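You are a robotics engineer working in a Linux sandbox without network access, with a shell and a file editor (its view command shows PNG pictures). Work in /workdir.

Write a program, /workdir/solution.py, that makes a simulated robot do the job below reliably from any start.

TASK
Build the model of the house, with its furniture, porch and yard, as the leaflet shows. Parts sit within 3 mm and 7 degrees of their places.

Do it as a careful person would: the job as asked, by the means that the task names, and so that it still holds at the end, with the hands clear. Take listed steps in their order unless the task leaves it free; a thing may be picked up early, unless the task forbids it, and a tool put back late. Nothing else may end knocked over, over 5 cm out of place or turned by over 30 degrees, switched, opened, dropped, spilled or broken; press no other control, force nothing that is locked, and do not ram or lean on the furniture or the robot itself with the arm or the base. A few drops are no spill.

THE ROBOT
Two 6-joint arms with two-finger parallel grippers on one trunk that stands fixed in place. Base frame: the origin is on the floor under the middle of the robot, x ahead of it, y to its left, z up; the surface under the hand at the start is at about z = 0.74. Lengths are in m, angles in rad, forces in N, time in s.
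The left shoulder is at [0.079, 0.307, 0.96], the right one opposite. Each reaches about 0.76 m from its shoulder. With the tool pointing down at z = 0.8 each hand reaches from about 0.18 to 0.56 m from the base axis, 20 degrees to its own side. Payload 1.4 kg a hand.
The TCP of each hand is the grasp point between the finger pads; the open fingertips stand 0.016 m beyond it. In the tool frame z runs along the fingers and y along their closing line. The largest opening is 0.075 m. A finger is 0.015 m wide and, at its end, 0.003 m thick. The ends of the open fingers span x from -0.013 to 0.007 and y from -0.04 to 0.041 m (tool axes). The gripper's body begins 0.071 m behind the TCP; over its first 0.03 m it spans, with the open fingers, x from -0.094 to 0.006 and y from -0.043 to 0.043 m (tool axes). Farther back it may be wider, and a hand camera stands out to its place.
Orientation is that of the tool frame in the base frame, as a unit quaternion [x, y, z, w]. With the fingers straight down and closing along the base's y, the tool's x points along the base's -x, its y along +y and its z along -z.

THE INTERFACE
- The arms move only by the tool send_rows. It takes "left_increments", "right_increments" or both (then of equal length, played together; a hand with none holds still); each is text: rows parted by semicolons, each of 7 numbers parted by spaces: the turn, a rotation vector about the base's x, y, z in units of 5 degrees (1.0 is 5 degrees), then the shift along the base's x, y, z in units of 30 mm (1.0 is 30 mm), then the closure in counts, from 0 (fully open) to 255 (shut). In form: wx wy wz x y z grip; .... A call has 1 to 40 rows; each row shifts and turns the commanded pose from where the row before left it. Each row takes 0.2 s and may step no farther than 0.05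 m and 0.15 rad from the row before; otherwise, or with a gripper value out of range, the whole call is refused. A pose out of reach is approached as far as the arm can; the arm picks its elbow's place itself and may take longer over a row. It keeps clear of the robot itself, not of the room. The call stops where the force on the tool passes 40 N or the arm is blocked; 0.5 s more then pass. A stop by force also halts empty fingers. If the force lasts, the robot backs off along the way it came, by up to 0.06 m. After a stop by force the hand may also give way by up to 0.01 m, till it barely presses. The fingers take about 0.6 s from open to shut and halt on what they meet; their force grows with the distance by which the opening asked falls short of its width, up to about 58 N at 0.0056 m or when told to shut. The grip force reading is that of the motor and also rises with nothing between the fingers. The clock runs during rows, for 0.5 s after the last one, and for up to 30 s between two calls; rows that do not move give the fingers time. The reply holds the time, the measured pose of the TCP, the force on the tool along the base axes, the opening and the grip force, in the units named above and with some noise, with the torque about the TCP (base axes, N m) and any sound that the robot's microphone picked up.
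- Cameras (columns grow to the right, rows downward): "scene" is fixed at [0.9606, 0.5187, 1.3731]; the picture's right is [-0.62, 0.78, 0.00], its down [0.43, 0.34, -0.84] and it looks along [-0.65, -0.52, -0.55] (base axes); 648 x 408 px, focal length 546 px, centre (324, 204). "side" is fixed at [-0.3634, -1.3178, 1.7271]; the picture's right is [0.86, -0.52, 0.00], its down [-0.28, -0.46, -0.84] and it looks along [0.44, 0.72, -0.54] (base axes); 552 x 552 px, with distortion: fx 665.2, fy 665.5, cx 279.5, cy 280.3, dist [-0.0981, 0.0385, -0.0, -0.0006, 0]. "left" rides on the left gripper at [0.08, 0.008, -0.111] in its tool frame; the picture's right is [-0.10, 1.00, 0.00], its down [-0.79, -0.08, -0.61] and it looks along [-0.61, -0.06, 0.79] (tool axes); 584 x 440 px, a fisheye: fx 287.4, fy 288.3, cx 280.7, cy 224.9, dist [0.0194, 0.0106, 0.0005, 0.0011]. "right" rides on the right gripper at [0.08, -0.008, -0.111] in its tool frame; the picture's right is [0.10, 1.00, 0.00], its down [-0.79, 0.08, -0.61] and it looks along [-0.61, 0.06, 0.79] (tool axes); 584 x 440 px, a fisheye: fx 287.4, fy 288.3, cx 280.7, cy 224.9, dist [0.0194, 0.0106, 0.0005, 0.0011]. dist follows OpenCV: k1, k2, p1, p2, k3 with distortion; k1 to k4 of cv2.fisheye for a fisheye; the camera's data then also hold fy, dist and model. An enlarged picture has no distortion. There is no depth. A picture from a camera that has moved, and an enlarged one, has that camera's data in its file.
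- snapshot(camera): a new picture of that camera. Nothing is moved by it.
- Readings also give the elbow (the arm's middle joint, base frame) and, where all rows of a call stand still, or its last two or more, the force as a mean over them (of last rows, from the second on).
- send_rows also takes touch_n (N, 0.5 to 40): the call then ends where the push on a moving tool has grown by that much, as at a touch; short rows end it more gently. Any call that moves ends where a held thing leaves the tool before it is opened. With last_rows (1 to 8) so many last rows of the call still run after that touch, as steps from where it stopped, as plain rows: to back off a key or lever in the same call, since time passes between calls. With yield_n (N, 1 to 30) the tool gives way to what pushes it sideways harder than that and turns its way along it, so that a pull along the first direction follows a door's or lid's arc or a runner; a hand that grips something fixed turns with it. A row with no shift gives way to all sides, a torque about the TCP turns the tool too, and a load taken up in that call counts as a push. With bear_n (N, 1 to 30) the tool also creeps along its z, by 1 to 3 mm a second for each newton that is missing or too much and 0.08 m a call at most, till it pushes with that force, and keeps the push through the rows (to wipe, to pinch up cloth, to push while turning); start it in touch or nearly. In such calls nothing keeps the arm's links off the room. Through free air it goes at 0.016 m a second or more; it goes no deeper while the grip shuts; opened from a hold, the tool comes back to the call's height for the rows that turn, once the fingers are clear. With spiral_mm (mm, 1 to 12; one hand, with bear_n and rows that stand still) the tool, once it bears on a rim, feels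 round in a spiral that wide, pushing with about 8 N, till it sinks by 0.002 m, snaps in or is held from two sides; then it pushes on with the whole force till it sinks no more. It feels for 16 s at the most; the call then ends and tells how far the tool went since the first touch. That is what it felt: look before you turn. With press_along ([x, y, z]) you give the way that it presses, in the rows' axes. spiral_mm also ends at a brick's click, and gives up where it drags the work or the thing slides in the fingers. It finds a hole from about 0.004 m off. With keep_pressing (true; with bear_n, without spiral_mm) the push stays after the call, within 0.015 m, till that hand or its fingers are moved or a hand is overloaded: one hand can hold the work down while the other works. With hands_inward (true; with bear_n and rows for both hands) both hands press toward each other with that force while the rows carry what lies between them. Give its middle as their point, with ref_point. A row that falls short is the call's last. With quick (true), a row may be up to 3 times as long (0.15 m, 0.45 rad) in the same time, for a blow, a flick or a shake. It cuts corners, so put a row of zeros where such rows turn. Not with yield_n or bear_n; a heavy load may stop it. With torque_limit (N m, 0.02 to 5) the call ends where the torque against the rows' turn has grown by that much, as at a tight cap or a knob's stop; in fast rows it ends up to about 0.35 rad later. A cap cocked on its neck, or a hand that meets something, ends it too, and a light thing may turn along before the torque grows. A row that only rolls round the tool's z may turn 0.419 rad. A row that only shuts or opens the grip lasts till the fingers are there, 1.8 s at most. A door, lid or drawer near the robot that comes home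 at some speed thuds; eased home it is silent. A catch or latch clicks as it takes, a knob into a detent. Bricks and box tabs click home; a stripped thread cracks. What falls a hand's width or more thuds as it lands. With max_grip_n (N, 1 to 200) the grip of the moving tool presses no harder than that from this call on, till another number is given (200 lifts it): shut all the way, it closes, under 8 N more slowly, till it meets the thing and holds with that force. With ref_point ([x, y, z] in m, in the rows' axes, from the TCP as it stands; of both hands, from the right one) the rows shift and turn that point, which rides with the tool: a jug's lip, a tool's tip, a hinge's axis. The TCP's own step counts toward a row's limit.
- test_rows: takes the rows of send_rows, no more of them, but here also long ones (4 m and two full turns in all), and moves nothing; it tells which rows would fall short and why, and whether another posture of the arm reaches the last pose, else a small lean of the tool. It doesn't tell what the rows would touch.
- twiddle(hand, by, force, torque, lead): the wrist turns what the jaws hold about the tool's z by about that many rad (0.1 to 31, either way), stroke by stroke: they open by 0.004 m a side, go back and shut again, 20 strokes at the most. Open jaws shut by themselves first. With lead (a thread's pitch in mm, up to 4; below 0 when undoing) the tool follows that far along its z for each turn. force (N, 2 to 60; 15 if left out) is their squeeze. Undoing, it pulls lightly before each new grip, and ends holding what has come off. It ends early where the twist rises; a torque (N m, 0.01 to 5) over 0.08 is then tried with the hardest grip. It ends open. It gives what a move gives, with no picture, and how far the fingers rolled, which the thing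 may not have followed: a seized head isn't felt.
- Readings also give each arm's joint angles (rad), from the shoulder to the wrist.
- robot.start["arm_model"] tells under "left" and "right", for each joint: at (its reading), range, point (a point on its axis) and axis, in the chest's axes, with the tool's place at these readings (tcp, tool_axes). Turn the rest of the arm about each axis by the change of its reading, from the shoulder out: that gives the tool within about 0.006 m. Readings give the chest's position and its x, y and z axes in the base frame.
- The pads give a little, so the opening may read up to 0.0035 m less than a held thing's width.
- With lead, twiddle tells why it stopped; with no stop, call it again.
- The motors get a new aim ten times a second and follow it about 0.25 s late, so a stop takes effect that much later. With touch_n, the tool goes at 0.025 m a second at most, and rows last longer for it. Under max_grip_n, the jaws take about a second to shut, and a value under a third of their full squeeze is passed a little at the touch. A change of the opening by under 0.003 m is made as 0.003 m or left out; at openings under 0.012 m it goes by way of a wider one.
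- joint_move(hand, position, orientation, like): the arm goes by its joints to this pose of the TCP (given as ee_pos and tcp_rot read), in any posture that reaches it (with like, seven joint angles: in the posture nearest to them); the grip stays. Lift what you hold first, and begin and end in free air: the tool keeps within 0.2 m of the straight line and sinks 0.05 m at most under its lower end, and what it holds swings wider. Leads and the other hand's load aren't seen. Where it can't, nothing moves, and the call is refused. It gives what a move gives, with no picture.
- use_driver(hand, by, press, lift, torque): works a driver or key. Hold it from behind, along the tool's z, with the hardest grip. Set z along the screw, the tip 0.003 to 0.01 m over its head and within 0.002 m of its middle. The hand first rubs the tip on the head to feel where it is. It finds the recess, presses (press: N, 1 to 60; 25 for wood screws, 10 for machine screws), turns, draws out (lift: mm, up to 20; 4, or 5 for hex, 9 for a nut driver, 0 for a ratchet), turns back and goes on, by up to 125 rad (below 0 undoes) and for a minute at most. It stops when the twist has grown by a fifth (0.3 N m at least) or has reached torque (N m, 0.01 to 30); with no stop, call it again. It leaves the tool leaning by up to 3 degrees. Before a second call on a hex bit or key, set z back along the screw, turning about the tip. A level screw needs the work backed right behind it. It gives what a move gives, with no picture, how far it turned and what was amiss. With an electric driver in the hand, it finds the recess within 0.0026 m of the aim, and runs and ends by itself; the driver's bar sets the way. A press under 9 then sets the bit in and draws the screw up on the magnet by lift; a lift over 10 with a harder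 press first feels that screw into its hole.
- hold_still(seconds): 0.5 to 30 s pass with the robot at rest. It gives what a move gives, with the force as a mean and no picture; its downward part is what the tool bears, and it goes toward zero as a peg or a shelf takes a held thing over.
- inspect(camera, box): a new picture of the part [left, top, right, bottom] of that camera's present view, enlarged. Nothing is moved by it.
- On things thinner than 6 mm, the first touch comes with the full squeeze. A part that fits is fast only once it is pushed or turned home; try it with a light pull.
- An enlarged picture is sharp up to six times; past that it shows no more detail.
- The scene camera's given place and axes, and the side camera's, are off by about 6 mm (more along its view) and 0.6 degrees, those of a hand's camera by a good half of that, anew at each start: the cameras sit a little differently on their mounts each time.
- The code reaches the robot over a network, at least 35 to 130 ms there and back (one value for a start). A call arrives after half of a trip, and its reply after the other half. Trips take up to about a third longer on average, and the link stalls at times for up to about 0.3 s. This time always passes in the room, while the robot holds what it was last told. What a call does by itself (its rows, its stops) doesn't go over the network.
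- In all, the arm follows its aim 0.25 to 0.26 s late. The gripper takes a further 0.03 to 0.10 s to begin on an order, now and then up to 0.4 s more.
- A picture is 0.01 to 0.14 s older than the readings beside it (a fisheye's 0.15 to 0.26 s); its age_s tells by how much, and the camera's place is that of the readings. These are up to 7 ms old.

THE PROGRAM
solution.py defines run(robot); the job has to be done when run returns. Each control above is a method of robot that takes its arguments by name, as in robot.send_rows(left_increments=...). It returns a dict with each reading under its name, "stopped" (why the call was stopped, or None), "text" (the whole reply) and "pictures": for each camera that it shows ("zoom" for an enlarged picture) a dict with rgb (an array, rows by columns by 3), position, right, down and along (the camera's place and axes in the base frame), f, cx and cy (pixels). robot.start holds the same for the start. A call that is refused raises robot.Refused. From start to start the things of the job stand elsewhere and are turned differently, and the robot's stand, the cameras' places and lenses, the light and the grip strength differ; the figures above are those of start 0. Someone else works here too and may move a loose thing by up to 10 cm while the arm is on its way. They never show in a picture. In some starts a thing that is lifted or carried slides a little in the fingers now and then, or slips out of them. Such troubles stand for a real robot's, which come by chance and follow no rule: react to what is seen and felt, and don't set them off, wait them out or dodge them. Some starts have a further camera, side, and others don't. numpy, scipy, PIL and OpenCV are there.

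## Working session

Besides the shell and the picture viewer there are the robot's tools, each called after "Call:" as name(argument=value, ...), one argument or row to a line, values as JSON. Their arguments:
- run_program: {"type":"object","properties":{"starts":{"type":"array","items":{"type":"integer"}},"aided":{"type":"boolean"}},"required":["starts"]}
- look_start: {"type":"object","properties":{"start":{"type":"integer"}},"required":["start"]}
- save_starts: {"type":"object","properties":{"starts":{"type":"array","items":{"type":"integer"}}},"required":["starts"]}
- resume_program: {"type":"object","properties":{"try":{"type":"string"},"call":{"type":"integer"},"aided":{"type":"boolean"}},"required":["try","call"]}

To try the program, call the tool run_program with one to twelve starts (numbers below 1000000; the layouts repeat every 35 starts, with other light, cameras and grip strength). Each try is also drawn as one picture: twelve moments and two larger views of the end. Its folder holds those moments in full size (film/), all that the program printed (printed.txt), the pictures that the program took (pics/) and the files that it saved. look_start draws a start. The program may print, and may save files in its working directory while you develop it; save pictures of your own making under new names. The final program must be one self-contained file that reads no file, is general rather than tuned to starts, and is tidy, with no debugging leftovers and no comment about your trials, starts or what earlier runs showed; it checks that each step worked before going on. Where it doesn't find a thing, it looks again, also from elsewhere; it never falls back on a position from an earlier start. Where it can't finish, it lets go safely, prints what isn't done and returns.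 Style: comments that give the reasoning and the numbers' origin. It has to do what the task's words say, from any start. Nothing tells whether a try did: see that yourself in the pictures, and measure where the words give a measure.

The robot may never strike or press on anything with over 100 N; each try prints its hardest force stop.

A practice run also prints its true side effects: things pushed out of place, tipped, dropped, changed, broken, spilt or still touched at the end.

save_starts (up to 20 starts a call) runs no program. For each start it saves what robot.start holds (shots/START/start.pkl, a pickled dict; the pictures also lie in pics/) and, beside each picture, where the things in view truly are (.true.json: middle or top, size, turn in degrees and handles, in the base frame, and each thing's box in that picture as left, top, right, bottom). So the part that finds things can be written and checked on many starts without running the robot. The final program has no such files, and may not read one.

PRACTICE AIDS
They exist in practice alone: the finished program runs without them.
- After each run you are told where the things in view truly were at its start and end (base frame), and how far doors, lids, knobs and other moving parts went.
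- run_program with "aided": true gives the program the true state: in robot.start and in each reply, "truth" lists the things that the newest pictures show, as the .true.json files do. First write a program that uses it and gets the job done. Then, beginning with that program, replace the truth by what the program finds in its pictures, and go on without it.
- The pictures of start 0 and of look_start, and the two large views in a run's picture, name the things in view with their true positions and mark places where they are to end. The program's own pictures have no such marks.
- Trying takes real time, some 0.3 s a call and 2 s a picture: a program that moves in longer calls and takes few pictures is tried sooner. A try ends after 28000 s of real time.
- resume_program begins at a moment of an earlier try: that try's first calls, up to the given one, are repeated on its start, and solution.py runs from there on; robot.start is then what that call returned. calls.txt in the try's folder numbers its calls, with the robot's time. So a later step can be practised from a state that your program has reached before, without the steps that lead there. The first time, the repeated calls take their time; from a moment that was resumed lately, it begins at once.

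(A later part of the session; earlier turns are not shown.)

```bash
cd /workdir/dev; cat a_geom.py b_parts.py
```

```text
import contextlib
import functools
import itertools

import cv2
import numpy as np
from scipy.optimize import linear_sum_assignment
from scipy.sparse.csgraph import dijkstra
from scipy.spatial import ConvexHull
from scipy.spatial.transform import Rotation

MM = 1e-3
DEG = np.pi / 180
X, Y, Z = np.eye(3)
RANDOM = np.random.default_rng(0)


class Trouble(Exception):
    """A step didn't work out; the builder takes stock and tries again."""


class NoWay(Trouble):
    """A move couldn't be planned; nothing has moved."""


class Stopped(Trouble):
    """An arm didn't get to the end of its move."""

    def __init__(self, arm, reason):
        super().__init__(f'the {arm.name} arm stopped: {reason}')
        self.arm = arm


# ----------------------------------------------------------------------------------------------
# Poses are 4 x 4 matrices, or stacks of them. A change of pose is six numbers: a turn, a shift.
# ----------------------------------------------------------------------------------------------

def turn(vector):
    vector = np.array(vector, float)
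    if vector.ndim == 1:
        return cv2.Rodrigues(vector)[0]
    return Rotation.from_rotvec(vector.reshape(-1, 3)).as_matrix().reshape(*vector.shape, 3)


def about(axis, radians):
    """The rotation about x, y or z (0, 1, 2)."""
    i, j = (axis + 1) % 3, (axis + 2) % 3
    R = np.zeros(np.shape(radians) + (3, 3))
    R[..., axis, axis] = 1
    R[..., i, i] = R[..., j, j] = np.cos(radians)
    R[..., j, i] = np.sin(radians)
    R[..., i, j] = -R[..., j, i]
    return R


def pose(R=np.eye(3), p=(0, 0, 0)):
    T = np.zeros(np.broadcast_shapes(np.shape(R)[:-2], np.shape(p)[:-1]) + (4, 4))
    T[..., :3, :3], T[..., :3, 3], T[..., 3, 3] = R, p, 1
    return T


def at(x=0, y=0, z=0, yaw=0):
    """An upright pose from millimetres and degrees."""
    return pose(about(2, np.multiply(yaw, DEG)), np.stack(np.broadcast_arrays(x, y, z), -1) * MM)


def inv(T):
    R = T[..., :3, :3].swapaxes(-1, -2)
    return pose(R, -(R @ T[..., :3, 3:])[..., 0])


def apply(T, points):
    points = np.asarray(points)
    if points.ndim == 1:
        return T[..., :3, :3] @ points + T[..., :3, 3]
    return points @ T[..., :3, :3].swapaxes(-1, -2) + T[..., None, :3, 3]


def shifted(T, shift):
    return pose(T[..., :3, :3], T[..., :3, 3] + shift)


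def nudged(T, change):
    """T turned about its own origin and shifted, both in the outer axes."""
    return pose(turn(change[..., :3]) @ T[..., :3, :3], T[..., :3, 3] + change[..., 3:])


def difference(T, origin):
    """The change that nudges origin to T."""
    R = T[..., :3, :3] @ origin[..., :3, :3].swapaxes(-1, -2)
    turns = Rotation.from_matrix(R.reshape(-1, 3, 3)).as_rotvec().reshape(R.shape[:-1])
    return np.concatenate([turns, T[..., :3, 3] - origin[..., :3, 3]], -1)


def length(v):
    return np.sqrt(np.einsum('...i,...i', v, v))


def unit(v):
    return v / np.maximum(length(v), 1e-12)[..., None]


def angle(a, b):
    return np.arccos(np.clip((a * b).sum(-1), -1, 1))


def six(turn_deg, shift_mm):
    """Sizes for a change of pose, each given once for all axes or three times."""
    return np.r_[np.broadcast_to(turn_deg, 3) * DEG, np.broadcast_to(shift_mm, 3) * MM]


def spread(turn_deg, shift_mm, lever=np.zeros(3)):
    """The covariance of a pose from its standard deviations about a pivot; lever leads from there to its origin."""
    A = np.eye(6)
    A[3:, :3] = np.cross(np.eye(3), lever).T
    return A @ np.diag(six(turn_deg, shift_mm) ** 2) @ A.T


def scattered(T, covariance, count):
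    """T itself, and poses drawn at random about it."""
    return nudged(T, RANDOM.multivariate_normal(np.zeros(6), covariance, count) * (np.arange(count) > 0)[:, None])


# ----------------------------------------------------------------------------------------------
# Shapes: unions of convex solids plus painted lines. They are written in mm and kept in metres.
# ----------------------------------------------------------------------------------------------

class Solid:
    """The convex hull of some points, in one colour."""

    def __init__(self, points, colour=None):
        points = np.array(points, float) * MM
        hull = ConvexHull(points)
        same = np.abs(hull.equations[:, None] - hull.equations).max(2) < 1e-6
        first, face_of = np.unique(same.argmax(1), return_inverse=True)
        self.colour = colour
        self.planes = hull.equations[first]
        self.corners = points[hull.vertices]
        self.triangles = points[hull.simplices]
        self.edges = [(*points[list({*hull.simplices[i]} & {*hull.simplices[j]})], *self.planes[face_of[[i, j]], :3])
                      for i, neighbours in enumerate(hull.neighbors) for j in neighbours
                      if j > i and face_of[i] != face_of[j]]


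def rectangle(x, y, z, centre=(0, 0)):
    return [(centre[0] + a * x / 2, centre[1] + b * y / 2, z) for a, b in ((-1, -1), (1, -1), (1, 1), (-1, 1))]


def circle(diameter, z, centre=(0, 0), n=16):
    angles = np.arange(n) * 2 * np.pi / n
    return [(centre[0] + diameter / 2 * np.cos(a), centre[1] + diameter / 2 * np.sin(a), z) for a in angles]


def box(x, y, z, colour=None):
    """A box from its two ends along each axis; a single number is a width about zero."""
    spans = [(-s / 2, s / 2) if np.isscalar(s) else s for s in (x, y, z)]
    return Solid(list(itertools.product(*spans)), colour)


def lathe(rings, colour=None, centre=(0, 0), n=16):
    """A round solid from its (diameter, height) pairs."""
    return Solid([p for diameter, z in rings for p in circle(diameter, z, centre, n)], colour)


def outline(points, normal=Z, closed=True):
    """Painted lines or the rim of a hole, on a face with this normal."""
    points = np.array(points, float) * MM
    ends = zip(points, np.roll(points, -1, 0)) if closed else itertools.pairwise(points)
    return [(a, b, normal, normal) for a, b in ends]


class Shape:
    """patches are (low corner, high corner, colour): boxes within which the surface is painted over."""

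    def __init__(self, solids, lines=(), patches=()):
        self.solids, self.patches = solids, patches
        self.corners = np.vstack([s.corners for s in solids])
        self.low, self.high = self.corners.min(0), self.corners.max(0)
        self.middle = (self.low + self.high) / 2
        self.radius = length(self.corners - self.middle).max()
        self.planes = np.vstack([s.planes for s in solids])
        self.first = np.cumsum([0] + [len(s.planes) for s in solids[:-1]])
        edges = [e for s in solids for e in s.edges]
        self.edges = np.array(edges + list(lines))
        self.painted = np.arange(len(self.edges)) >= len(edges)

    def distance(self, points):
        """Signed distance of points; beyond corners it is on the small, safe side."""
        heights = self.planes[:, :3] @ points.T + self.planes[:, 3:]
        return np.min([part.max(0) for part in np.split(heights, self.first[1:])], 0)

    def cast(self, origin, rays):
        """Where origin + t * ray first meets the shape: t, or inf for a miss."""
        slope = rays @ self.planes[:, :3].T
        slope[np.abs(slope) < 1e-12] = 1e-12
        t = -(self.planes[:, :3] @ origin + self.planes[:, 3]) / slope
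        enter = np.maximum.reduceat(np.where(slope < 0, t, -np.inf), self.first, axis=1)
        leave = np.minimum.reduceat(np.where(slope > 0, t, np.inf), self.first, axis=1)
        return np.where((enter > leave) | (enter < 0), np.inf, enter).min(1)

    def colours(self, points):
        """The name of the colour at each of these points of the surface."""
        heights = np.maximum.reduceat(points @ self.planes[:, :3].T + self.planes[:, 3], self.first, axis=1)
        names = np.array([s.colour for s in self.solids], object)[np.abs(heights).argmin(1)]
        for low, high, colour in self.patches:
            names[np.all((points / MM > low) & (points / MM < high), 1)] = colour
        return names

    @functools.cache
    def edge_samples(self, spacing):
        """Points along the edges: place, direction, the two faces' normals and 'is painted'."""
        a, b = self.edges[:, 0], self.edges[:, 1]
        count = np.round(length(b - a) / spacing).astype(int).clip(length(b - a) > 0.3 * spacing, None)
        which = np.repeat(np.arange(len(a)), count)
        along = np.concatenate([(np.arange(n) + 0.5) / max(n, 1) for n in count])
        points = a[which] + along[:, None] * (b - a)[which]
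        n1, n2, painted = self.edges[which, 2], self.edges[which, 3], self.painted[which]
        # Where two solids join flush there is no edge to be seen: the face runs on beyond it.
        keep = np.ones(len(points), bool)
        for n, m in ((n1, n2), (n2, n1)):
            beyond = points + 0.2 * MM * unit(m - n * (m * n).sum(1, keepdims=True))
            keep &= (self.distance(beyond - 0.05 * MM * n) > 0) | (self.distance(beyond + 0.05 * MM * n) < 0)
        keep |= painted | (self.colours(points + 0.1 * MM * n1) != self.colours(points - 0.1 * MM * (n1 + n2)))
        return tuple(v[keep] for v in (points, unit(b - a)[which], n1, n2, painted))

    def seen_edges(self, eye, spacing):
        """The edge points that show from eye, were nothing in the way: place and direction."""
        points, along, n1, n2, painted = self.edge_samples(2.0 ** np.round(np.log2(spacing)))
        sight = unit(eye - points)
        c1, c2 = (n1 * sight).sum(1), (n2 * sight).sum(1)
        crease = (np.minimum(c1, c2) > 0) & ((n1 * n2).sum(1) < 0.8)
        ok = np.where(painted, c1 > 0.15, (c1 * c2 < 0) | crease) & (np.abs((along * sight).sum(1)) < 0.97)
        ok[ok] = self.cast(eye, -sight[ok]) > length(eye - points[ok]) - 0.3 * MM
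        return points[ok], along[ok]

    def core(self):
        """Points inside it, leaving out a peg below its origin, for holes aren't modelled."""
        points = RANDOM.uniform(self.low, self.high, (600, 3))
        return points[(self.distance(points) < 0) & (points[:, 2] > min(0, self.high[2] - 5 * MM))]

    @functools.cache
    def skin(self, spacing):
        """The corners, and points all over the surface."""
        points = []
        for a, b, c in np.vstack([s.triangles for s in self.solids]):
            n = int(np.ceil(2 * max(length(e) for e in (b - a, c - a, c - b)) / spacing))
            i, j = np.nonzero(np.add.outer(np.arange(n + 1), np.arange(n + 1)) <= n)
            points.append(a + np.outer(i / n, b - a) + np.outer(j / n, c - a))
        points = np.vstack([self.corners] + points)
        points = points[self.distance(points) > -0.1 * MM]
        # Of each cell the point is kept that stands out most.
        points = points[np.argsort(-length(points - self.middle))]
        return points[np.unique(np.floor((points - self.middle) / spacing), axis=0, return_index=True)[1]]


class Body:
    """Something with a pose: a part, a fixture, a hand or a camera. It rides on its parent, if any."""

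    def __init__(self, shape, local, parent=None):
        self.shape, self.local, self.parent = shape, local, parent

    @property
    def T(self):
        return self.parent.T @ self.local if self.parent else self.local

    @property
    def middle(self):
        return apply(self.T, self.shape.middle)

    @property
    def corners(self):
        return apply(self.T, self.shape.corners)

    def lineage(self):
        return [self] + (self.parent.lineage() if self.parent else [])

    def attach(self, parent, T=None):
        """Ride on another parent from now on, standing at T or where it is."""
        T = self.T if T is None else T
        self.parent, self.local = parent, inv(parent.T) @ T if parent else T

    def cast(self, origin, rays):
        """As Shape.cast for unit rays in the outer frame; those that pass wide are sorted out first."""
        T, t = self.T, np.full(len(rays), np.inf)
        offset = apply(T, self.shape.middle) - origin
        near = offset @ offset - np.maximum(rays @ offset, 0) ** 2 < self.shape.radius ** 2
        if near.any():
            t[near] = self.shape.cast((origin - T[:3, 3]) @ T[:3, :3], rays[near] @ T[:3, :3])
        return t


def cast(bodies, origin, rays):
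    """How far these unit rays get before they meet one of the bodies."""
    return np.min([np.full(len(rays), np.inf)] + [body.cast(origin, rays) for body in bodies], 0)


def gaps(points, radii, bodies, far=0.02):
    """How far balls about these points stay from the bodies, told up to far."""
    flat = np.ascontiguousarray(points.reshape(-1, 3).T)
    radii = np.broadcast_to(radii, points.shape[:-1]).ravel()
    result = np.full(len(radii), far)
    if len(radii):
        low, high = flat - (radii + far), flat + (radii + far)
        lowest, highest = low.min(1), high.max(1)
        for body in bodies:
            T, corners = body.T, body.corners
            first, last = corners.min(0), corners.max(0)
            if np.all((lowest < last) & (highest > first)):
                near = np.flatnonzero(np.all((low < last[:, None]) & (high > first[:, None]), 0))
                for chunk in np.array_split(near, len(near) // 4000 + 1):
                    distance = body.shape.distance((flat[:, chunk].T - T[:3, 3]) @ T[:3, :3])
                    result[chunk] = np.minimum(result[chunk], distance - radii[chunk])
    return result.reshape(points.shape[:-1])


# ----------------------------------------------------------------------------------------------
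# The kit. All sizes were measured in enlarged pictures. A part's origin lies in the plane on
# which it comes to sit; its peg is below that. The front of the house is toward -y.
# ----------------------------------------------------------------------------------------------

PEG = 7.5         # mm; every peg, tab and plinth is about this long
MAT = 9           # mm; the mat's thickness
LAWN = 22         # mm; the base's thickness
TABLE_TOP = 0.74  # from the task's text; the arms are calibrated to the kit, so it needn't be exact


def peg(x, y, colour='tan', top=0, depth=PEG):
    """Pegs and holes both have 1 mm chamfers, so a peg finds its hole from 2 mm off."""
    return Solid(rectangle(x, y, top) + rectangle(x, y, 1 - depth) + rectangle(x - 2, y - 2, -depth), colour)


def storey_lines(z, y):
    """A storey's beige floor and the rims of its four wall slots."""
    return [line for s in (-1, 1) for size, centre in (((116.6, 8.5), (0, y + 52 * s)), ((8.5, 63), (72 * s, y)))
            for line in outline(rectangle(*size, z, centre))]


def base_shape():
    lines = storey_lines(0, 28)
    for x, y, centre in ((154.4, 114.4, (0, 28)), (46.6, 20.6, (-28, 40)), (24.6, 46.6, (32, 28)),
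                         (12.5, 12.5, (-19, -52)), (12.5, 12.5, (19, -52)), (14.3, 7.3, (88, -70))):
        lines += outline(rectangle(x, y, 0, centre))
    for centre in ((-101, -66), (108, 62)):
        lines += outline(circle(10, 0, centre, 8))
    for s in (-1, 1):
        lines += outline([(32.1 * s, -29, 0), (32.1 * s, -68.2, 0), (11 * s, -68.2, 0), (11 * s, -100, 0)], Z, False)
    return Shape([box(260, 200, (-LAWN, 0), 'green')], lines,
                 [((-131, -101, -23), (131, 101, -1), None), ((-77, -29, -1), (77, 85, 1), 'beige'),
                  ((-32, -100, -1), (32, -29, 1), None)])


def wall_shape(long, colour, panes, door=0):
    """panes are the windows' (middle, width); door is the width of a doorway or French window."""
    frames = [(x - w / 2, x + w / 2, 20, 50) for x, w in panes] + [(-door / 2, door / 2, 2, 48)] * (door > 0)
    lines = [line for a, b, low, high in frames for s in (-1, 1)
             for line in outline([(a, 3 * s, low), (b, 3 * s, low), (b, 3 * s, high), (a, 3 * s, high)], Y * s)]
    patches = [((a - 3, -4, low - 3), (b + 3, 4, high + 3), None) for a, b, low, high in frames]
    return Shape([box(150 if long else 96, 6, (0, 62), colour), peg(114 if long else 60, 6)], lines, patches)


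def roof_shape():
    slabs = [Solid([(x, s * y, z) for x in (-86.5, 86.5) for y, z in ((0, 46), (0, 42.4), (69.5, 1.5), (67.9, -1))], 'slate')
             for s in (-1, 1)]
    return Shape(slabs + [Solid(rectangle(156, 126, 0) + [(-78, 0, 41), (78, 0, 41)], 'blue'),
                          box(24, 24, (30, 71.5), 'chimney'),
                          Solid(rectangle(136, 96, 0) + rectangle(131, 91, -PEG), 'tan')],
                 outline(circle(11.7, 71.5, n=8)))


def tray_shape():
    """The mat with the two wall racks and the strip for the small parts, which are fixed on it."""
    holders = [box((x - a / 2, x + a / 2), (y - b / 2, y + b / 2), (0, 12), 'tan')
               for x, y, a, b in ((-62.5, 250, 165, 140), (110, 252.5, 84, 165), (10, -390, 300, 31))]
    return Shape([box((-175, 185), 900, (-MAT, 0), 'grey')] + holders)


class Kind:
    """A sort of part.

    turns: how many ways round it fits its seat. depth: how far (mm) it sinks into it.
    holds: (point to pinch, closing axis, width, cost); a hold nearer the middle costs less.
    """
    PINCH = 9 * MM  # the fingers pinch this far beyond the TCP

    def __init__(self, name, shape, turns, holds, depth=PEG, stands=True):
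        self.name, self.shape, self.holds, self.depth, self.stands = name, shape, holds, depth * MM, stands
        self.turns = at(yaw=np.arange(turns) * 360 / turns)
        self.drop = (3.5 if stands else 1.5) * MM  # from how far above its seat it falls into it safely

    def grasps(self):
        """The tool's poses in the part's frame that keep the hand clear of it; their widths and costs."""
        poses, widths, costs = [], [], []
        for point, axis, width, cost in self.holds:
            for closing in (axis, -axis):
                along = -Z if abs(axis[2]) < 0.5 else Y
                R = np.c_[np.cross(closing, along), closing, along] @ about(1, np.arange(0, 360, 10) * DEG)
                tools = pose(R, np.multiply(point, MM) - self.PINCH * R[:, :, 2])
                body = [Body(self.shape, np.eye(4))]
                wide = gaps(apply(tools, hand_points(width * MM + 12 * MM)), HAND_RADII, body).min(1)
                shut = gaps(apply(tools, hand_points(width * MM + 2 * MM)), 0, body).min(1)
                tools = tools[(wide > 0) & (shut > 0)]
                poses, widths, costs = poses + list(tools), widths + [width * MM] * len(tools), costs + [cost] * len(tools)
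        return np.array(poses), np.array(widths), np.array(costs)

    def rests(self):
        """The ways it can stand or lie on a level top, the upright one first."""
        hull = ConvexHull(self.shape.corners)
        centre = np.average([s.corners.mean(0) for s in self.shape.solids], 0,
                            [ConvexHull(s.corners).volume for s in self.shape.solids])
        normals = [-Z]
        for plane in hull.equations:
            foot = centre - plane[:3] * (plane[:3] @ centre + plane[3] + 0.02 * MM)
            balanced = (hull.equations[:, :3] @ foot + hull.equations[:, 3]).max() < 0
            if balanced and all(angle(self.turns[:, :3, :3] @ plane[:3], n).min() > 12 * DEG for n in normals):
                normals.append(plane[:3])
        rotations = [Rotation.align_vectors([-Z], [n])[0].as_matrix() for n in normals]
        return [pose(R, -(R @ self.shape.middle) * (1, 1, 0) - Z * (self.shape.corners @ R[2]).min()) for R in rotations]


def wall_kind(name, long, colour, panes, door=0):
    end = 75 if long else 48
    holds = [((x, 0, 46), Y, 6, x / 50) for x in np.arange(0, end - 15, 14 if long else 13)]
    # For a wall that lies flat: across its height, at an end where there is no tab.
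    holds += [((end - 9, y, 31), Z, 62, 3) for y in (-2.5, 2.5)]
    return Kind(name, wall_shape(long, colour, panes, door), 2, holds, stands=False)


SOFA = Kind('sofa', Shape([peg(44, 18, 'sofa'), box(49.6, 24, (0, 10.7), 'sofa'), box(49.6, (5, 12), (10.7, 21.5), 'sofa'),
                           box((-24.8, -19.8), (-12, 5), (10.7, 15.6), 'sofa'), box((19.8, 24.8), (-12, 5), (10.7, 15.6), 'sofa')]),
            1, [((0, 0, 9), Y, 24, 0.3), ((0, 1, 9.5), X, 49.6, 0), ((0, 7, 12), X, 49.6, 1), ((0, -5, 6), X, 49.6, 1)])
TABLE = Kind('table', Shape([peg(22, 44), box(24, 46, (0, 2), 'rug'), box(25.6, 49.4, (13, 21.7), 'brown'),
                             box(18, (-18, -14), (2, 13), 'brown'), box(18, (14, 18), (2, 13), 'brown')]),
             2, [((0, 0, 18), X, 25.6, 0), ((0, 0, 18), Y, 49.4, 0.3), ((6, 0, 17), Y, 49.4, 1)])
BED = Kind('bed', Shape([peg(24, 42), box(27.6, (-23.8, 21), (0, 11.6), 'yellow'), box(27.6, (21, 24.5), (0, 21.3), 'brown'),
                         box(18, (10, 19), (11.6, 15), 'white')]),
           1, [((0, 0, 9), X, 27.6, 0), ((0, 0.3, 9), Y, 48.3, 0.3), ((-7, 0.3, 7), Y, 48.3, 1), ((7, 0.3, 7), Y, 48.3, 1)])
DOOR_WALL = wall_kind('doorway wall', True, 'brick', ((-48, 22), (48, 22)), 20)
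LONG_BRICK = wall_kind('long brick wall', True, 'brick', ((-52, 16), (52, 16)), 40)
SHORT_BRICK = wall_kind('short brick wall', False, 'brick', ((-22, 18), (22, 18)))
LONG_BLUE = wall_kind('long blue wall', True, 'blue', ((-48, 18), (0, 18), (48, 18)))
SHORT_BLUE = wall_kind('short blue wall', False, 'blue', ((0, 24),))
COLUMN = Kind('column', Shape([Solid(rectangle(8, 8, 56) + rectangle(10, 10, 55) + rectangle(10, 10, -7) + rectangle(8, 8, -8), 'white')]),
              4, [((0, 0, 36), X, 10, 0), ((0, 0, 46), X, 10, 0.3), ((0, 0, 4), X, 10, 2)], 8, False)
PORCH = Kind('porch roof', Shape([box(58, 30, (0, 13), 'white'), Solid(rectangle(58, 30, 13) + [(0, -15, 25), (0, 15, 25)], 'grey')],
                                 [line for x in (-19, 19) for line in outline(rectangle(13, 13, 0, (x, 0)), -Z)]),
             2, [((0, 0, 11), Y, 30, 0), ((0, 0, 9.5), X, 58, 0.7), ((0, 7, 7), X, 58, 1.5)], 7)
SIGN = Kind('sign', Shape([peg(12, 5, 'white', 16, 8), box(36, 5.4, (16, 40), 'red')]),
            2, [((0, 0, 28), Y, 5.4, 0), ((0, 0, 30), X, 36, 1), ((0, 1.5, 28), X, 36, 2), ((0, 0, 0), X, 12, 2)], 8, False)
TREE = Kind('tree', Shape([lathe(((6, -8), (8, -7), (8, 12)), 'trunk', n=12),
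                           lathe(((14, 12), (26, 16), (25, 36), (18, 50), (4, 58)), 'leaf')]),
            16, [((0, 0, 28), X, 25.5, 0), ((0, 0, 1), X, 8, 2)], 8, False)
POT = Kind('chimney pot', Shape([lathe(((8, -6.5), (10, -5.5), (10, 0)), 'orange', n=12), lathe(((14.7, 0), (14.9, 20)), 'orange')]),
           16, [((0, 0, 11), X, 14.8, 0)], 6.5, False)
FLOOR = Kind('upper floor', Shape([box(158, 118, (0, 11), 'white'), box(21.8, 31.8, (11, 60.8), 'white'),
                                   Solid(rectangle(136, 96, 0) + rectangle(131, 91, -PEG), 'tan')],
                                  storey_lines(11, 0) + outline(rectangle(136, 96, 11)) + outline(rectangle(26.5, 44.4, 11, (42, 0))),
                                  [((-68, -48, 10), (68, 48, 12), 'beige'), ((28, -23, 10), (56, 23, 12), None)]),
             1, [((0, 0, 42), X, 21.8, 0), ((0, 0, 42), Y, 31.6, 0)])
ROOF = Kind('roof', roof_shape(), 2, [((0, 0, 59), X, 24, 0), ((0, 0, 59), Y, 24, 0)])
BASE = Kind('lawn base', base_shape(), 1, [])
TRAY = Kind('mat', tray_shape(), 1, [])

# The leaflet's steps: the part, what it is put on, and where on that. The long walls go toward the
# outer sides of their slots, since the short ones have only 1 mm of room at each end between them.
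OUTWARD = 0.8
STEPS = ((SOFA, BASE, at(-28, 40)), (TABLE, BASE, at(32, 28)),
         (DOOR_WALL, BASE, at(0, -24 - OUTWARD)), (LONG_BRICK, BASE, at(0, 80 + OUTWARD)),
         (SHORT_BRICK, BASE, at(72, 28, 0, 90)), (SHORT_BRICK, BASE, at(-72, 28, 0, -90)),
         (COLUMN, BASE, at(-19, -52)), (COLUMN, BASE, at(19, -52)), (PORCH, BASE, at(0, -52, 49)),
         (SIGN, BASE, at(88, -70)), (TREE, BASE, at(-101, -66)), (TREE, BASE, at(108, 62)),
         (FLOOR, BASE, at(0, 28, 62)), (BED, FLOOR, at(42, 0, 11)),
         (LONG_BLUE, FLOOR, at(0, -52 - OUTWARD, 11)), (LONG_BLUE, FLOOR, at(0, 52 + OUTWARD, 11)),
         (SHORT_BLUE, FLOOR, at(72, 0, 11, 90)), (SHORT_BLUE, FLOOR, at(-72, 0, 11, -90)),
         (ROOF, FLOOR, at(0, 0, 73)), (POT, ROOF, at(0, 0, 71.5)))

# A short wall goes down between the long ones before its tab comes to the slot.
GATES = dict.fromkeys((SHORT_BRICK, SHORT_BLUE), (62 * MM, PEG * MM))

# The holders on the mat: the kinds that fit each, and where they stand in it.
SLOTS = ([((DOOR_WALL, LONG_BRICK, LONG_BLUE), at(x, 250, 12, 90)) for x in (-130, -85, -40, 5)]
         + [((SHORT_BRICK, SHORT_BLUE), at(110, y, 12)) for y in (185, 230, 275, 320)]
         + [((kind,), at(x, -390, 12, 90)) for kind, x in
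            ((SIGN, -125.5), (COLUMN, -70), (TREE, -15), (POT, 35), (TREE, 85), (COLUMN, 140))])

# Before its walls are told apart, the mat is fitted with a plain wall in each rack's slot.
LOADED_TRAY = Shape(TRAY.shape.solids + [Solid(apply(T, kinds[0].shape.solids[0].corners) / MM) for kinds, T in SLOTS[:8]])

# The leaflet leans back beyond the mat's far edge; this wedge holds it with room to spare.
LEAFLET = Shape([Solid([(x, y, z) for y in (-330, 310) for x, z in ((195, -MAT), (300, 280), (450, 280), (450, -MAT))])])
```

```bash
cd /workdir/dev; cat c_arm.py
```

```text
# ----------------------------------------------------------------------------------------------
# The arms. Link lengths are those of robot.start["arm_model"]; the locked third joint is left out.
# ----------------------------------------------------------------------------------------------

SIDES = {'left': 1, 'right': -1}
DOWN = np.diag([-1.0, 1.0, -1.0])       # the tool pointing straight down
WRIST = np.array([-0.044, 0, -0.1663])  # where the last two axes meet, in the tool's frame
# The joints' ranges less 0.08 rad, since the controller cuts rows short 0.04 rad before the ends.
# The elbow also keeps 0.3 rad from straight (0.24), where the arm gets weak and unsteady.
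LOWEST = np.array([-1.4, -1.45, 0.55, -1.45, 0.3, -1.98])
HIGHEST = np.array([1.9, 1.98, 2.85, 1.45, 2.84, 1.98])
LEVERS = np.array([0.45, 0.45, 0.35, 0.25, 0.2, 0.12])  # about how far the hand's parts go per radian
WIDEST = 0.075
PARKED = np.array([-0.6, -0.05, 1.85, 1.3, np.pi / 2, 0])  # an idle arm waits high up, out to its own side

# A finger's sections, measured with the other hand's camera: height above the TCP, front and back
# along the tool's x, and the outer face's distance from half the opening.
FINGER = np.array(((-15.2, 6.4, -4, 3), (-4, 7, -15, 5), (7, 7, -25, 6.8), (16, 7, -33, 9.3), (25, 7, -41, 13.3),
                   (42, 7, -57, 20.4), (52, 7, -86.3, 24.5), (60, 7, -92, 24.5)))


def finger_ring(h, opening=0, count=2):
    """Points round a finger at height h. Its inner face leans by 3 degrees, so it pinches with its end."""
    front, back, outer = (np.interp(h, FINGER[:, 0], column) for column in FINGER.T[1:])
    return np.array([(x, opening / 2 + y, -h) for x in np.linspace(front, back, count) for y in (0.049 * (h + 16), outer)])


def finger_solids(opening, sections=len(FINGER)):
    return [Solid(np.vstack([finger_ring(h, opening) for h in pair]) * (1, side, 1))
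            for side in (-1, 1) for pair in itertools.pairwise(FINGER[:sections, 0])]


RAIL = Shape([box((-100, 7), 124, (-92, -56))])


@functools.cache
def hand_shape(opening):
    """Fingers (opening in mm), rail, wrist, and the camera on its stalk."""
    return Shape(finger_solids(opening) + RAIL.solids + [lathe(((58, -92), (66, -220)), None, (-44, 0), 8),
                                                         box((-15, 80), 24, (-131, -117)), box((68, 94), 40, (-125, -99))])


def hand_balls():
    """The hand as balls (x, y, z, radius, side of the finger), with more margin away from the tips."""
    balls = [(x, y * side, z, 1 + 0.04 * (h + 15), side) for side in (-1, 1)
             for h, count in ((-15.2, 3), (-10, 4), (-4, 5), (2, 5), (9, 5), (17, 5), (27, 5), (39, 6), (52, 7))
             for x, y, z in finger_ring(h, 0, count)]
    balls += [(x, y, -77, 20, 0) for x in (-86, -60, -34, -8) for y in (-50, -25, 0, 25, 50)]
    balls += [(-44, 0, z, 38, 0) for z in (-110, -140, -170, -200)]
    balls += [(x, 0, -123, 15, 0) for x in (5, 25, 45, 62)] + [(80, 0, -111, 25, 0)]
    balls = np.array(balls)
    return balls[:, :3] * MM, balls[:, 3] * MM, balls[:, 4:] * Y / 2


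HAND_POINTS, HAND_RADII, HAND_SLIDES = hand_balls()


def hand_points(opening):
    return HAND_POINTS + HAND_SLIDES * np.asarray(opening)[..., None, None]


# The upper arm, forearm and wrist link in their joints' frames, as shapes and as rows of balls.
LINK_SHAPES = [Shape([box(*spans)]) for spans in ((70, 80, (-40, 300)), ((-40, 285), 76, (-35, 95)), (80, 80, (-110, 35)))]
LINK_POINTS = [np.linspace(a, b, n) * MM for a, b, n in (((0, 0, 130), (0, 0, 264), 3), ((30, 0, 55), (245, 0, 55), 5),
                                                         ((0, 0, -20), (0, 0, -74), 2))]
LINK_RADIUS = 0.055
# The robot's own platform, shoulders and mast.
TRUNK = [Body(Shape([solid]), np.eye(4)) for solid in (
    box((-200, 156), 1040, (700, 866)), *(lathe(((146, 860), (146, 1015)), None, (60, y), 12) for y in (-300, 300)),
    lathe(((90, 860), (90, 1600)), None, (-35, 0), 8))]


class Keepout(Body):
    """A part of the robot where its controller believes it to be, which can be centimetres off the truth."""
    MARGIN = 9 * MM  # what the controller keeps clear, as test_rows tells


def link_frames(side, q, stretch=np.zeros(3)):
    """The frames of the six joints and of the tool."""
    q, s = np.moveaxis(q, -1, 0), np.moveaxis(stretch, -1, 0)[..., None]
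    steps = ((2, -side * q[0], (0.06, 0.3 * side, 0.96)),
             (1, q[1], 0.02 * X + s[0] * Y),
             (1, q[2] - np.pi / 2, (0.264 + s[1]) * Z),
             (1, q[3] - np.pi / 2, (0.245 + s[2]) * X + 0.06 * Z),
             (0, side * (q[4] - np.pi / 2), -0.074 * Z),
             (2, side * q[5], (0, 0, 0)))
    frames = list(itertools.accumulate((pose(about(axis, radians), shift) for axis, radians, shift in steps), np.matmul))
    return frames + [frames[-1] @ pose(DOWN, -DOWN @ WRIST)]


def joints_for(side, T):
    """Joint angles for a tool pose. Out of reach, the elbow's angle comes out below its range."""
    x, y, z = np.moveaxis(apply(T, WRIST) - (0.06, 0.3 * side, 0.96), -1, 0)
    azimuth = np.arctan2(y, x)
    M = about(2, -azimuth) @ T[..., :3, :3] @ DOWN
    pitch, roll = np.arctan2(M[..., 0, 2], M[..., 2, 2]), np.arctan2(M[..., 1, 0], M[..., 1, 1])
    swing = -np.arcsin(np.clip(M[..., 1, 2], -1, 1))
    r, z = np.hypot(x, y) - 0.02 + 0.074 * np.sin(pitch), z + 0.074 * np.cos(pitch)
    upper, fore = 0.264, np.hypot(0.245, 0.06)
    bend = np.arccos(np.clip((r * r + z * z - upper ** 2 - fore ** 2) / (2 * upper * fore), -1, 1))
    shoulder = np.arctan2(r, z) - np.arctan2(fore * np.sin(bend), upper + fore * np.cos(bend))
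    elbow = bend + np.arctan2(0.06, 0.245)
    return np.stack([-side * azimuth, shoulder, elbow, pitch + np.pi - shoulder - elbow,
                     side * swing + np.pi / 2, side * roll], -1)


def slack(q):
    """How far (rad) the nearest joint is from the end of its range; negative beyond it."""
    return np.minimum(q - LOWEST, HIGHEST - q).min(-1)


def read_tool(reply, name):
    return pose(Rotation.from_quat(reply[name + '_tcp_rot']).as_matrix(), reply[name + '_ee_pos'])


def read_joints(reply, name):
    """The joint angles come rounded to 1 mrad; the TCP's place, good to 0.1 mm, sharpens them."""
    q = np.delete(reply[name + '_joint angles'], 2)
    tools = link_frames(SIDES[name], q + np.vstack([np.zeros(6), 1e-5 * np.eye(6)]))[-1]
    weights = 1 / six(0.035, 0.06)
    J = difference(tools[1:], tools[0]).T / 1e-5 * weights[:, None]
    return q + np.linalg.solve(J.T @ J + np.eye(6) / 0.3e-3 ** 2, J.T @ (difference(read_tool(reply, name), tools[0]) * weights))


def camera_pose(picture):
    u, _, v = np.linalg.svd(np.c_[picture['right'], picture['down'], picture['along']])
    return pose(u @ v, picture['position'])


class Calibration:
    """Where a hand's camera truly is for given joint readings: a Kalman filter fed by the pictures.

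    The unknowns: the stand of the arm, the joints' zeros, their sag under the arm's weight, their
    play, three link lengths, the camera's mount, and a drift that is forgotten as the joints move.
    """
    STAND, ZERO, SAG, PLAY, LINKS, MOUNT, DRIFT = (slice(a, b) for a, b in itertools.pairwise((0, 6, 12, 18, 24, 27, 33, 39)))
    WANDER = 0.08 * DEG
    NOISE = spread(0.03, 0.12)

    def __init__(self, side, mount, q):
        self.side, self.mount, self.q = side, mount, q
        self.state, self.play = np.zeros(39), np.zeros(6)
        self.covariance = np.diag(np.r_[
            six((1.2, 1.2, 2), (25, 25, 8)), np.full(6, 2.0) * DEG, np.r_[0, 0.1, 0.15, 0.8, 0.8, 0] * DEG,
            np.full(6, 0.08) * DEG, np.full(3, 1.5) * MM, six(0.5, 3.5), np.full(6, self.WANDER)] ** 2)

    def follow(self, q):
        """Take note of a new reading."""
        step = q - self.q
        self.play = np.clip(self.play + step / (0.12 * DEG), -1, 1)
        keep = np.ones(39)
        keep[self.DRIFT] = np.exp(-np.abs(step) / 0.05 - length(step) / 0.5 - 0.02)
        self.state *= keep
        self.covariance = self.covariance * np.outer(keep, keep) + np.diag((1 - keep ** 2) * self.WANDER ** 2)
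        self.q = q

    def weights(self, q):
        """The torque (N m) of the links' weight at each joint, with guessed masses: only its course matters."""
        frames = link_frames(self.side, q)
        masses = ((1.0, (0, 0, 0.13)), (1.0, (0.12, 0, 0.05)), (0.45, (0, 0, -0.05)), (0.4, (0, 0, -0.02)), (0.7, (0, 0, -0.08)))
        loads = [(mass, apply(frame, centre)) for (mass, centre), frame in zip(masses, frames[1:6])]
        torques = np.zeros(q.shape)
        for j in range(1, 5):
            axis = frames[j][..., :3, 1] if j < 4 else frames[j][..., :3, 0] * self.side
            arm = sum(mass * (centre - frames[j][..., :3, 3]) for mass, centre in loads[j - 1:])
            torques[..., j] = 9.81 * (arm[..., 0] * axis[..., 1] - arm[..., 1] * axis[..., 0])
        return torques

    def frames(self, q, s):
        """The true frames of the links and, last, of the camera, were the unknowns s."""
        true = q + s[..., self.ZERO] + s[..., self.SAG] * self.weights(q) + s[..., self.PLAY] * self.play + s[..., self.DRIFT]
        shoulder = at(60, 300 * self.side, 960)
        stand = nudged(shoulder, s[..., self.STAND]) @ inv(shoulder)
        frames = link_frames(self.side, true, s[..., self.LINKS])
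        return [stand @ frame for frame in (*frames[1:4], frames[-1] @ (self.mount @ nudged(np.eye(4), s[..., self.MOUNT])))]

    def predict(self):
        """The camera's pose now, its covariance, and its derivatives by the unknowns."""
        poses = self.frames(self.q, self.state + np.vstack([np.zeros(39), 1e-5 * np.eye(39)]))[-1]
        J = difference(poses[1:], poses[0]).T / 1e-5
        return poses[0], J @ self.covariance @ J.T + self.NOISE, J

    def learn(self, seen, covariance):
        """Take over the pose and covariance that a fit made of the prediction."""
        T, expected, J = self.predict()
        gain = self.covariance @ J.T @ np.linalg.inv(expected)
        self.state += gain @ difference(seen, T)
        self.covariance -= gain @ (expected - covariance) @ gain.T
        self.covariance = (self.covariance + self.covariance.T) / 2


class Arm:
    """One arm: where it truly is, what it holds, and how it is moved."""
    # About how far (rad) each joint stays behind its command by friction, seen in slow sweeps.
    DEAD_BAND = np.array([2, 6, 4, 6, 5, 4]) * 1e-3
    EMPTY = 1.5 * MM  # the thinnest part has 5 mm, and the pads give by 3.5 mm at most

    def __init__(self, robot, name):
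        self.robot, self.name, self.side = robot, name, SIDES[name]
        self.q = self.aim = read_joints(robot.start, name)
        self.grip, self.load, self.other, self.trend = 0, None, None, np.zeros(6)
        self.hand = Body(None, None)
        self.wary = 0  # a further margin, after the controller has cut a move short
        self.forget()
        self.take_reading(robot.start)

    def forget(self):
        """Back to what the robot says of itself."""
        mount = inv(read_tool(self.robot.start, self.name)) @ camera_pose(self.robot.start['pictures'][self.name])
        self.calibration, self.hand.local = Calibration(self.side, mount, self.q), inv(mount)
        self.update()

    def take_reading(self, reply):
        self.q, self.opening = read_joints(reply, self.name), reply[self.name + '_opening']
        self.calibration.follow(self.q)
        self.hand.shape = hand_shape(round(self.opening / MM))
        self.update()

    def update(self):
        """A new body for the camera, so that older pictures keep the pose they were taken from."""
        *links, camera = self.calibration.frames(self.q, self.calibration.state)
        self.hand.parent = self.camera = Body(None, camera)
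        self.links = [Body(shape, T) for shape, T in zip(LINK_SHAPES, links)]

    @property
    def parked(self):
        return np.allclose(self.q, PARKED, atol=0.06)

    @property
    def cargo(self):
        """Points all over what it holds, in the tool's frame."""
        return apply(self.load.local, self.load.shape.skin(8 * MM)) if self.load else None

    def cameras(self, q):
        """The true pose of the camera at these readings."""
        return self.calibration.frames(q, self.calibration.state)[-1]

    def tool(self, q):
        return self.cameras(q) @ self.hand.local

    def joints(self, T, rounds=3):
        """The readings at which the tool truly stands at T."""
        q = joints_for(self.side, T)
        for _ in range(rounds):
            q = joints_for(self.side, link_frames(self.side, q)[-1] @ inv(self.tool(q)) @ T)
        return q

    def bodies(self, q=None, opening=None):
        """The links and the hand, as they are or as they would be; truly, and then by the readings."""
        q, opening = (self.q, self.opening) if q is None else (q, opening)
        shapes = [*LINK_SHAPES, hand_shape(round(min(opening, WIDEST) / MM))]
        *links, camera = self.calibration.frames(q, self.calibration.state)
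        read = link_frames(self.side, q)
        return [*map(Body, shapes, [*links, camera @ self.hand.local]), *map(Keepout, shapes, [*read[1:4], read[-1]])]

    def clearances(self, q, opening, obstacles, load=None):
        """How far the arm and a load (points in the tool's frame) stay from the obstacles, and from what the controller guards."""
        *links, camera = self.calibration.frames(q, self.calibration.state)
        tool, read, hand = camera @ self.hand.local, link_frames(self.side, q), hand_points(opening)
        guarded = [body for body in obstacles if isinstance(body, Keepout)]
        real = [body for body in obstacles if not isinstance(body, Keepout)]

        def balls(frames):
            return np.concatenate([apply(T, points) for T, points in zip(frames, LINK_POINTS)], 1)

        truly = [(apply(tool, hand), HAND_RADII, real + TRUNK), (balls(links), LINK_RADIUS, real)]
        truly += [] if load is None else [(apply(tool, load), 0, real + TRUNK)]
        believed = [(apply(read[-1], hand), HAND_RADII + Keepout.MARGIN, guarded + TRUNK),
                    (balls(read[1:4]), LINK_RADIUS + Keepout.MARGIN, guarded + TRUNK[-1:])]
        return np.stack([np.min([gaps(*check, 0.04).min(1) for check in checks], 0) for checks in (truly, believed)], -1) - (0, self.wary)

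    def clearance(self, *arguments):
        return self.clearances(*arguments).min(1)

    def send(self, aims, rest=1, **options):
        """Lead the command through these joint angles, a row each, and then rest some rows."""
        tools = link_frames(self.side, np.vstack([self.aim, *aims] + [aims[-1]] * rest))[-1]
        rows = [' '.join(f'{v:.5f}' for v in step) + f' {self.grip}' for step in difference(tools[1:], tools[:-1]) / six(5, 30)]
        for step in np.diff([self.aim, *aims], axis=0):
            self.trend = np.clip(self.trend + step / self.DEAD_BAND, -1, 1)
        self.aim = aims[-1]
        for start in range(0, len(rows), 40):
            try:
                reply = self.robot.send_rows(**{self.name + '_increments': ';'.join(rows[start:start + 40])}, **options)
                self.take_reading(reply)
                self.other.take_reading(reply)
                reason = reply['stopped'] or 'out of reach' in reply['text'] and 'a pose was out of reach'
                self.wary = min(self.wary + 6 * MM * ('would meet' in reply['text']), 18 * MM)
            except self.robot.Refused as refusal:
                reason = refusal
            if reason or self.load and self.opening < self.EMPTY:
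                # After a stop, or a row that fell short, the command is back where the arm is.
                self.aim, self.trend = self.q, np.zeros(6)
                raise Stopped(self, reason or 'its fingers are empty')

    def follow(self, path, speed=0.04):
        """Go along a line of joint readings, at speed metres a row, setting off and arriving gently.

        The command keeps its lead over the readings. Friction's share of that flips where a joint
        turns back by more than the 2 mrad that it scatters anyway.
        """
        steps = np.diff([self.q, *path], axis=0)
        headings = list(itertools.accumulate(steps / 1e-3, lambda heading, step: np.clip(heading + step, -1, 1), initial=self.trend))
        path = np.vstack([self.q, path]) + self.aim - self.q + self.DEAD_BAND * (headings - self.trend)
        legs = np.diff(path, axis=0)
        # A row may turn the tool by 0.15 rad at most. Very short rows get lost, so a short move is one row.
        rows = np.r_[0, np.cumsum(np.maximum(np.abs(legs) @ LEVERS / speed, np.abs(legs).sum(1) / 0.14) + 1e-9)]
        count = int(np.ceil(rows[-1])) + 2 * (rows[-1] > 1)
        pace = np.minimum(1, np.minimum(np.arange(1, count + 1), np.arange(count, 0, -1)) / 2)
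        marks = np.cumsum(pace) / pace.sum() * rows[-1]
        self.send(np.array([np.interp(marks, rows, column) for column in path.T]).T)

    def glide(self, goal, share=1.0):
        """Take the tool to goal, or this share of the way, in a straight line."""
        start = self.hand.T
        self.follow(self.joints(nudged(start, np.linspace(0, share, 9)[1:, None] * difference(goal, start))), 0.016)

    def miss(self, goal):
        """How far the fingertips and the load are from where goal has them. Height counts for less."""
        points = np.vstack([Z * Kind.PINCH, *([apply(self.load.local, self.load.shape.corners)] if self.load else [])])
        return length((apply(self.hand.T, points) - apply(goal, points)) * (1, 1, 0.6)).max()

    def settle(self, goal, tolerance, tries=4):
        """Each move ends up to some millimetres off, by friction; make up for that by the readings."""
        for _ in range(tries):
            if self.miss(goal) > tolerance:
                self.glide(goal, 0.75)

    def set_opening(self, opening):
        """Takes effect with the next move."""
        self.grip = int(round(255 * (1 - min(opening, WIDEST) / WIDEST)))

    def open(self, opening):
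        self.set_opening(opening)
        self.send([self.aim])

    def shut(self, force):
        self.grip = 255
        self.send([self.aim], rest=3, max_grip_n=force)
```

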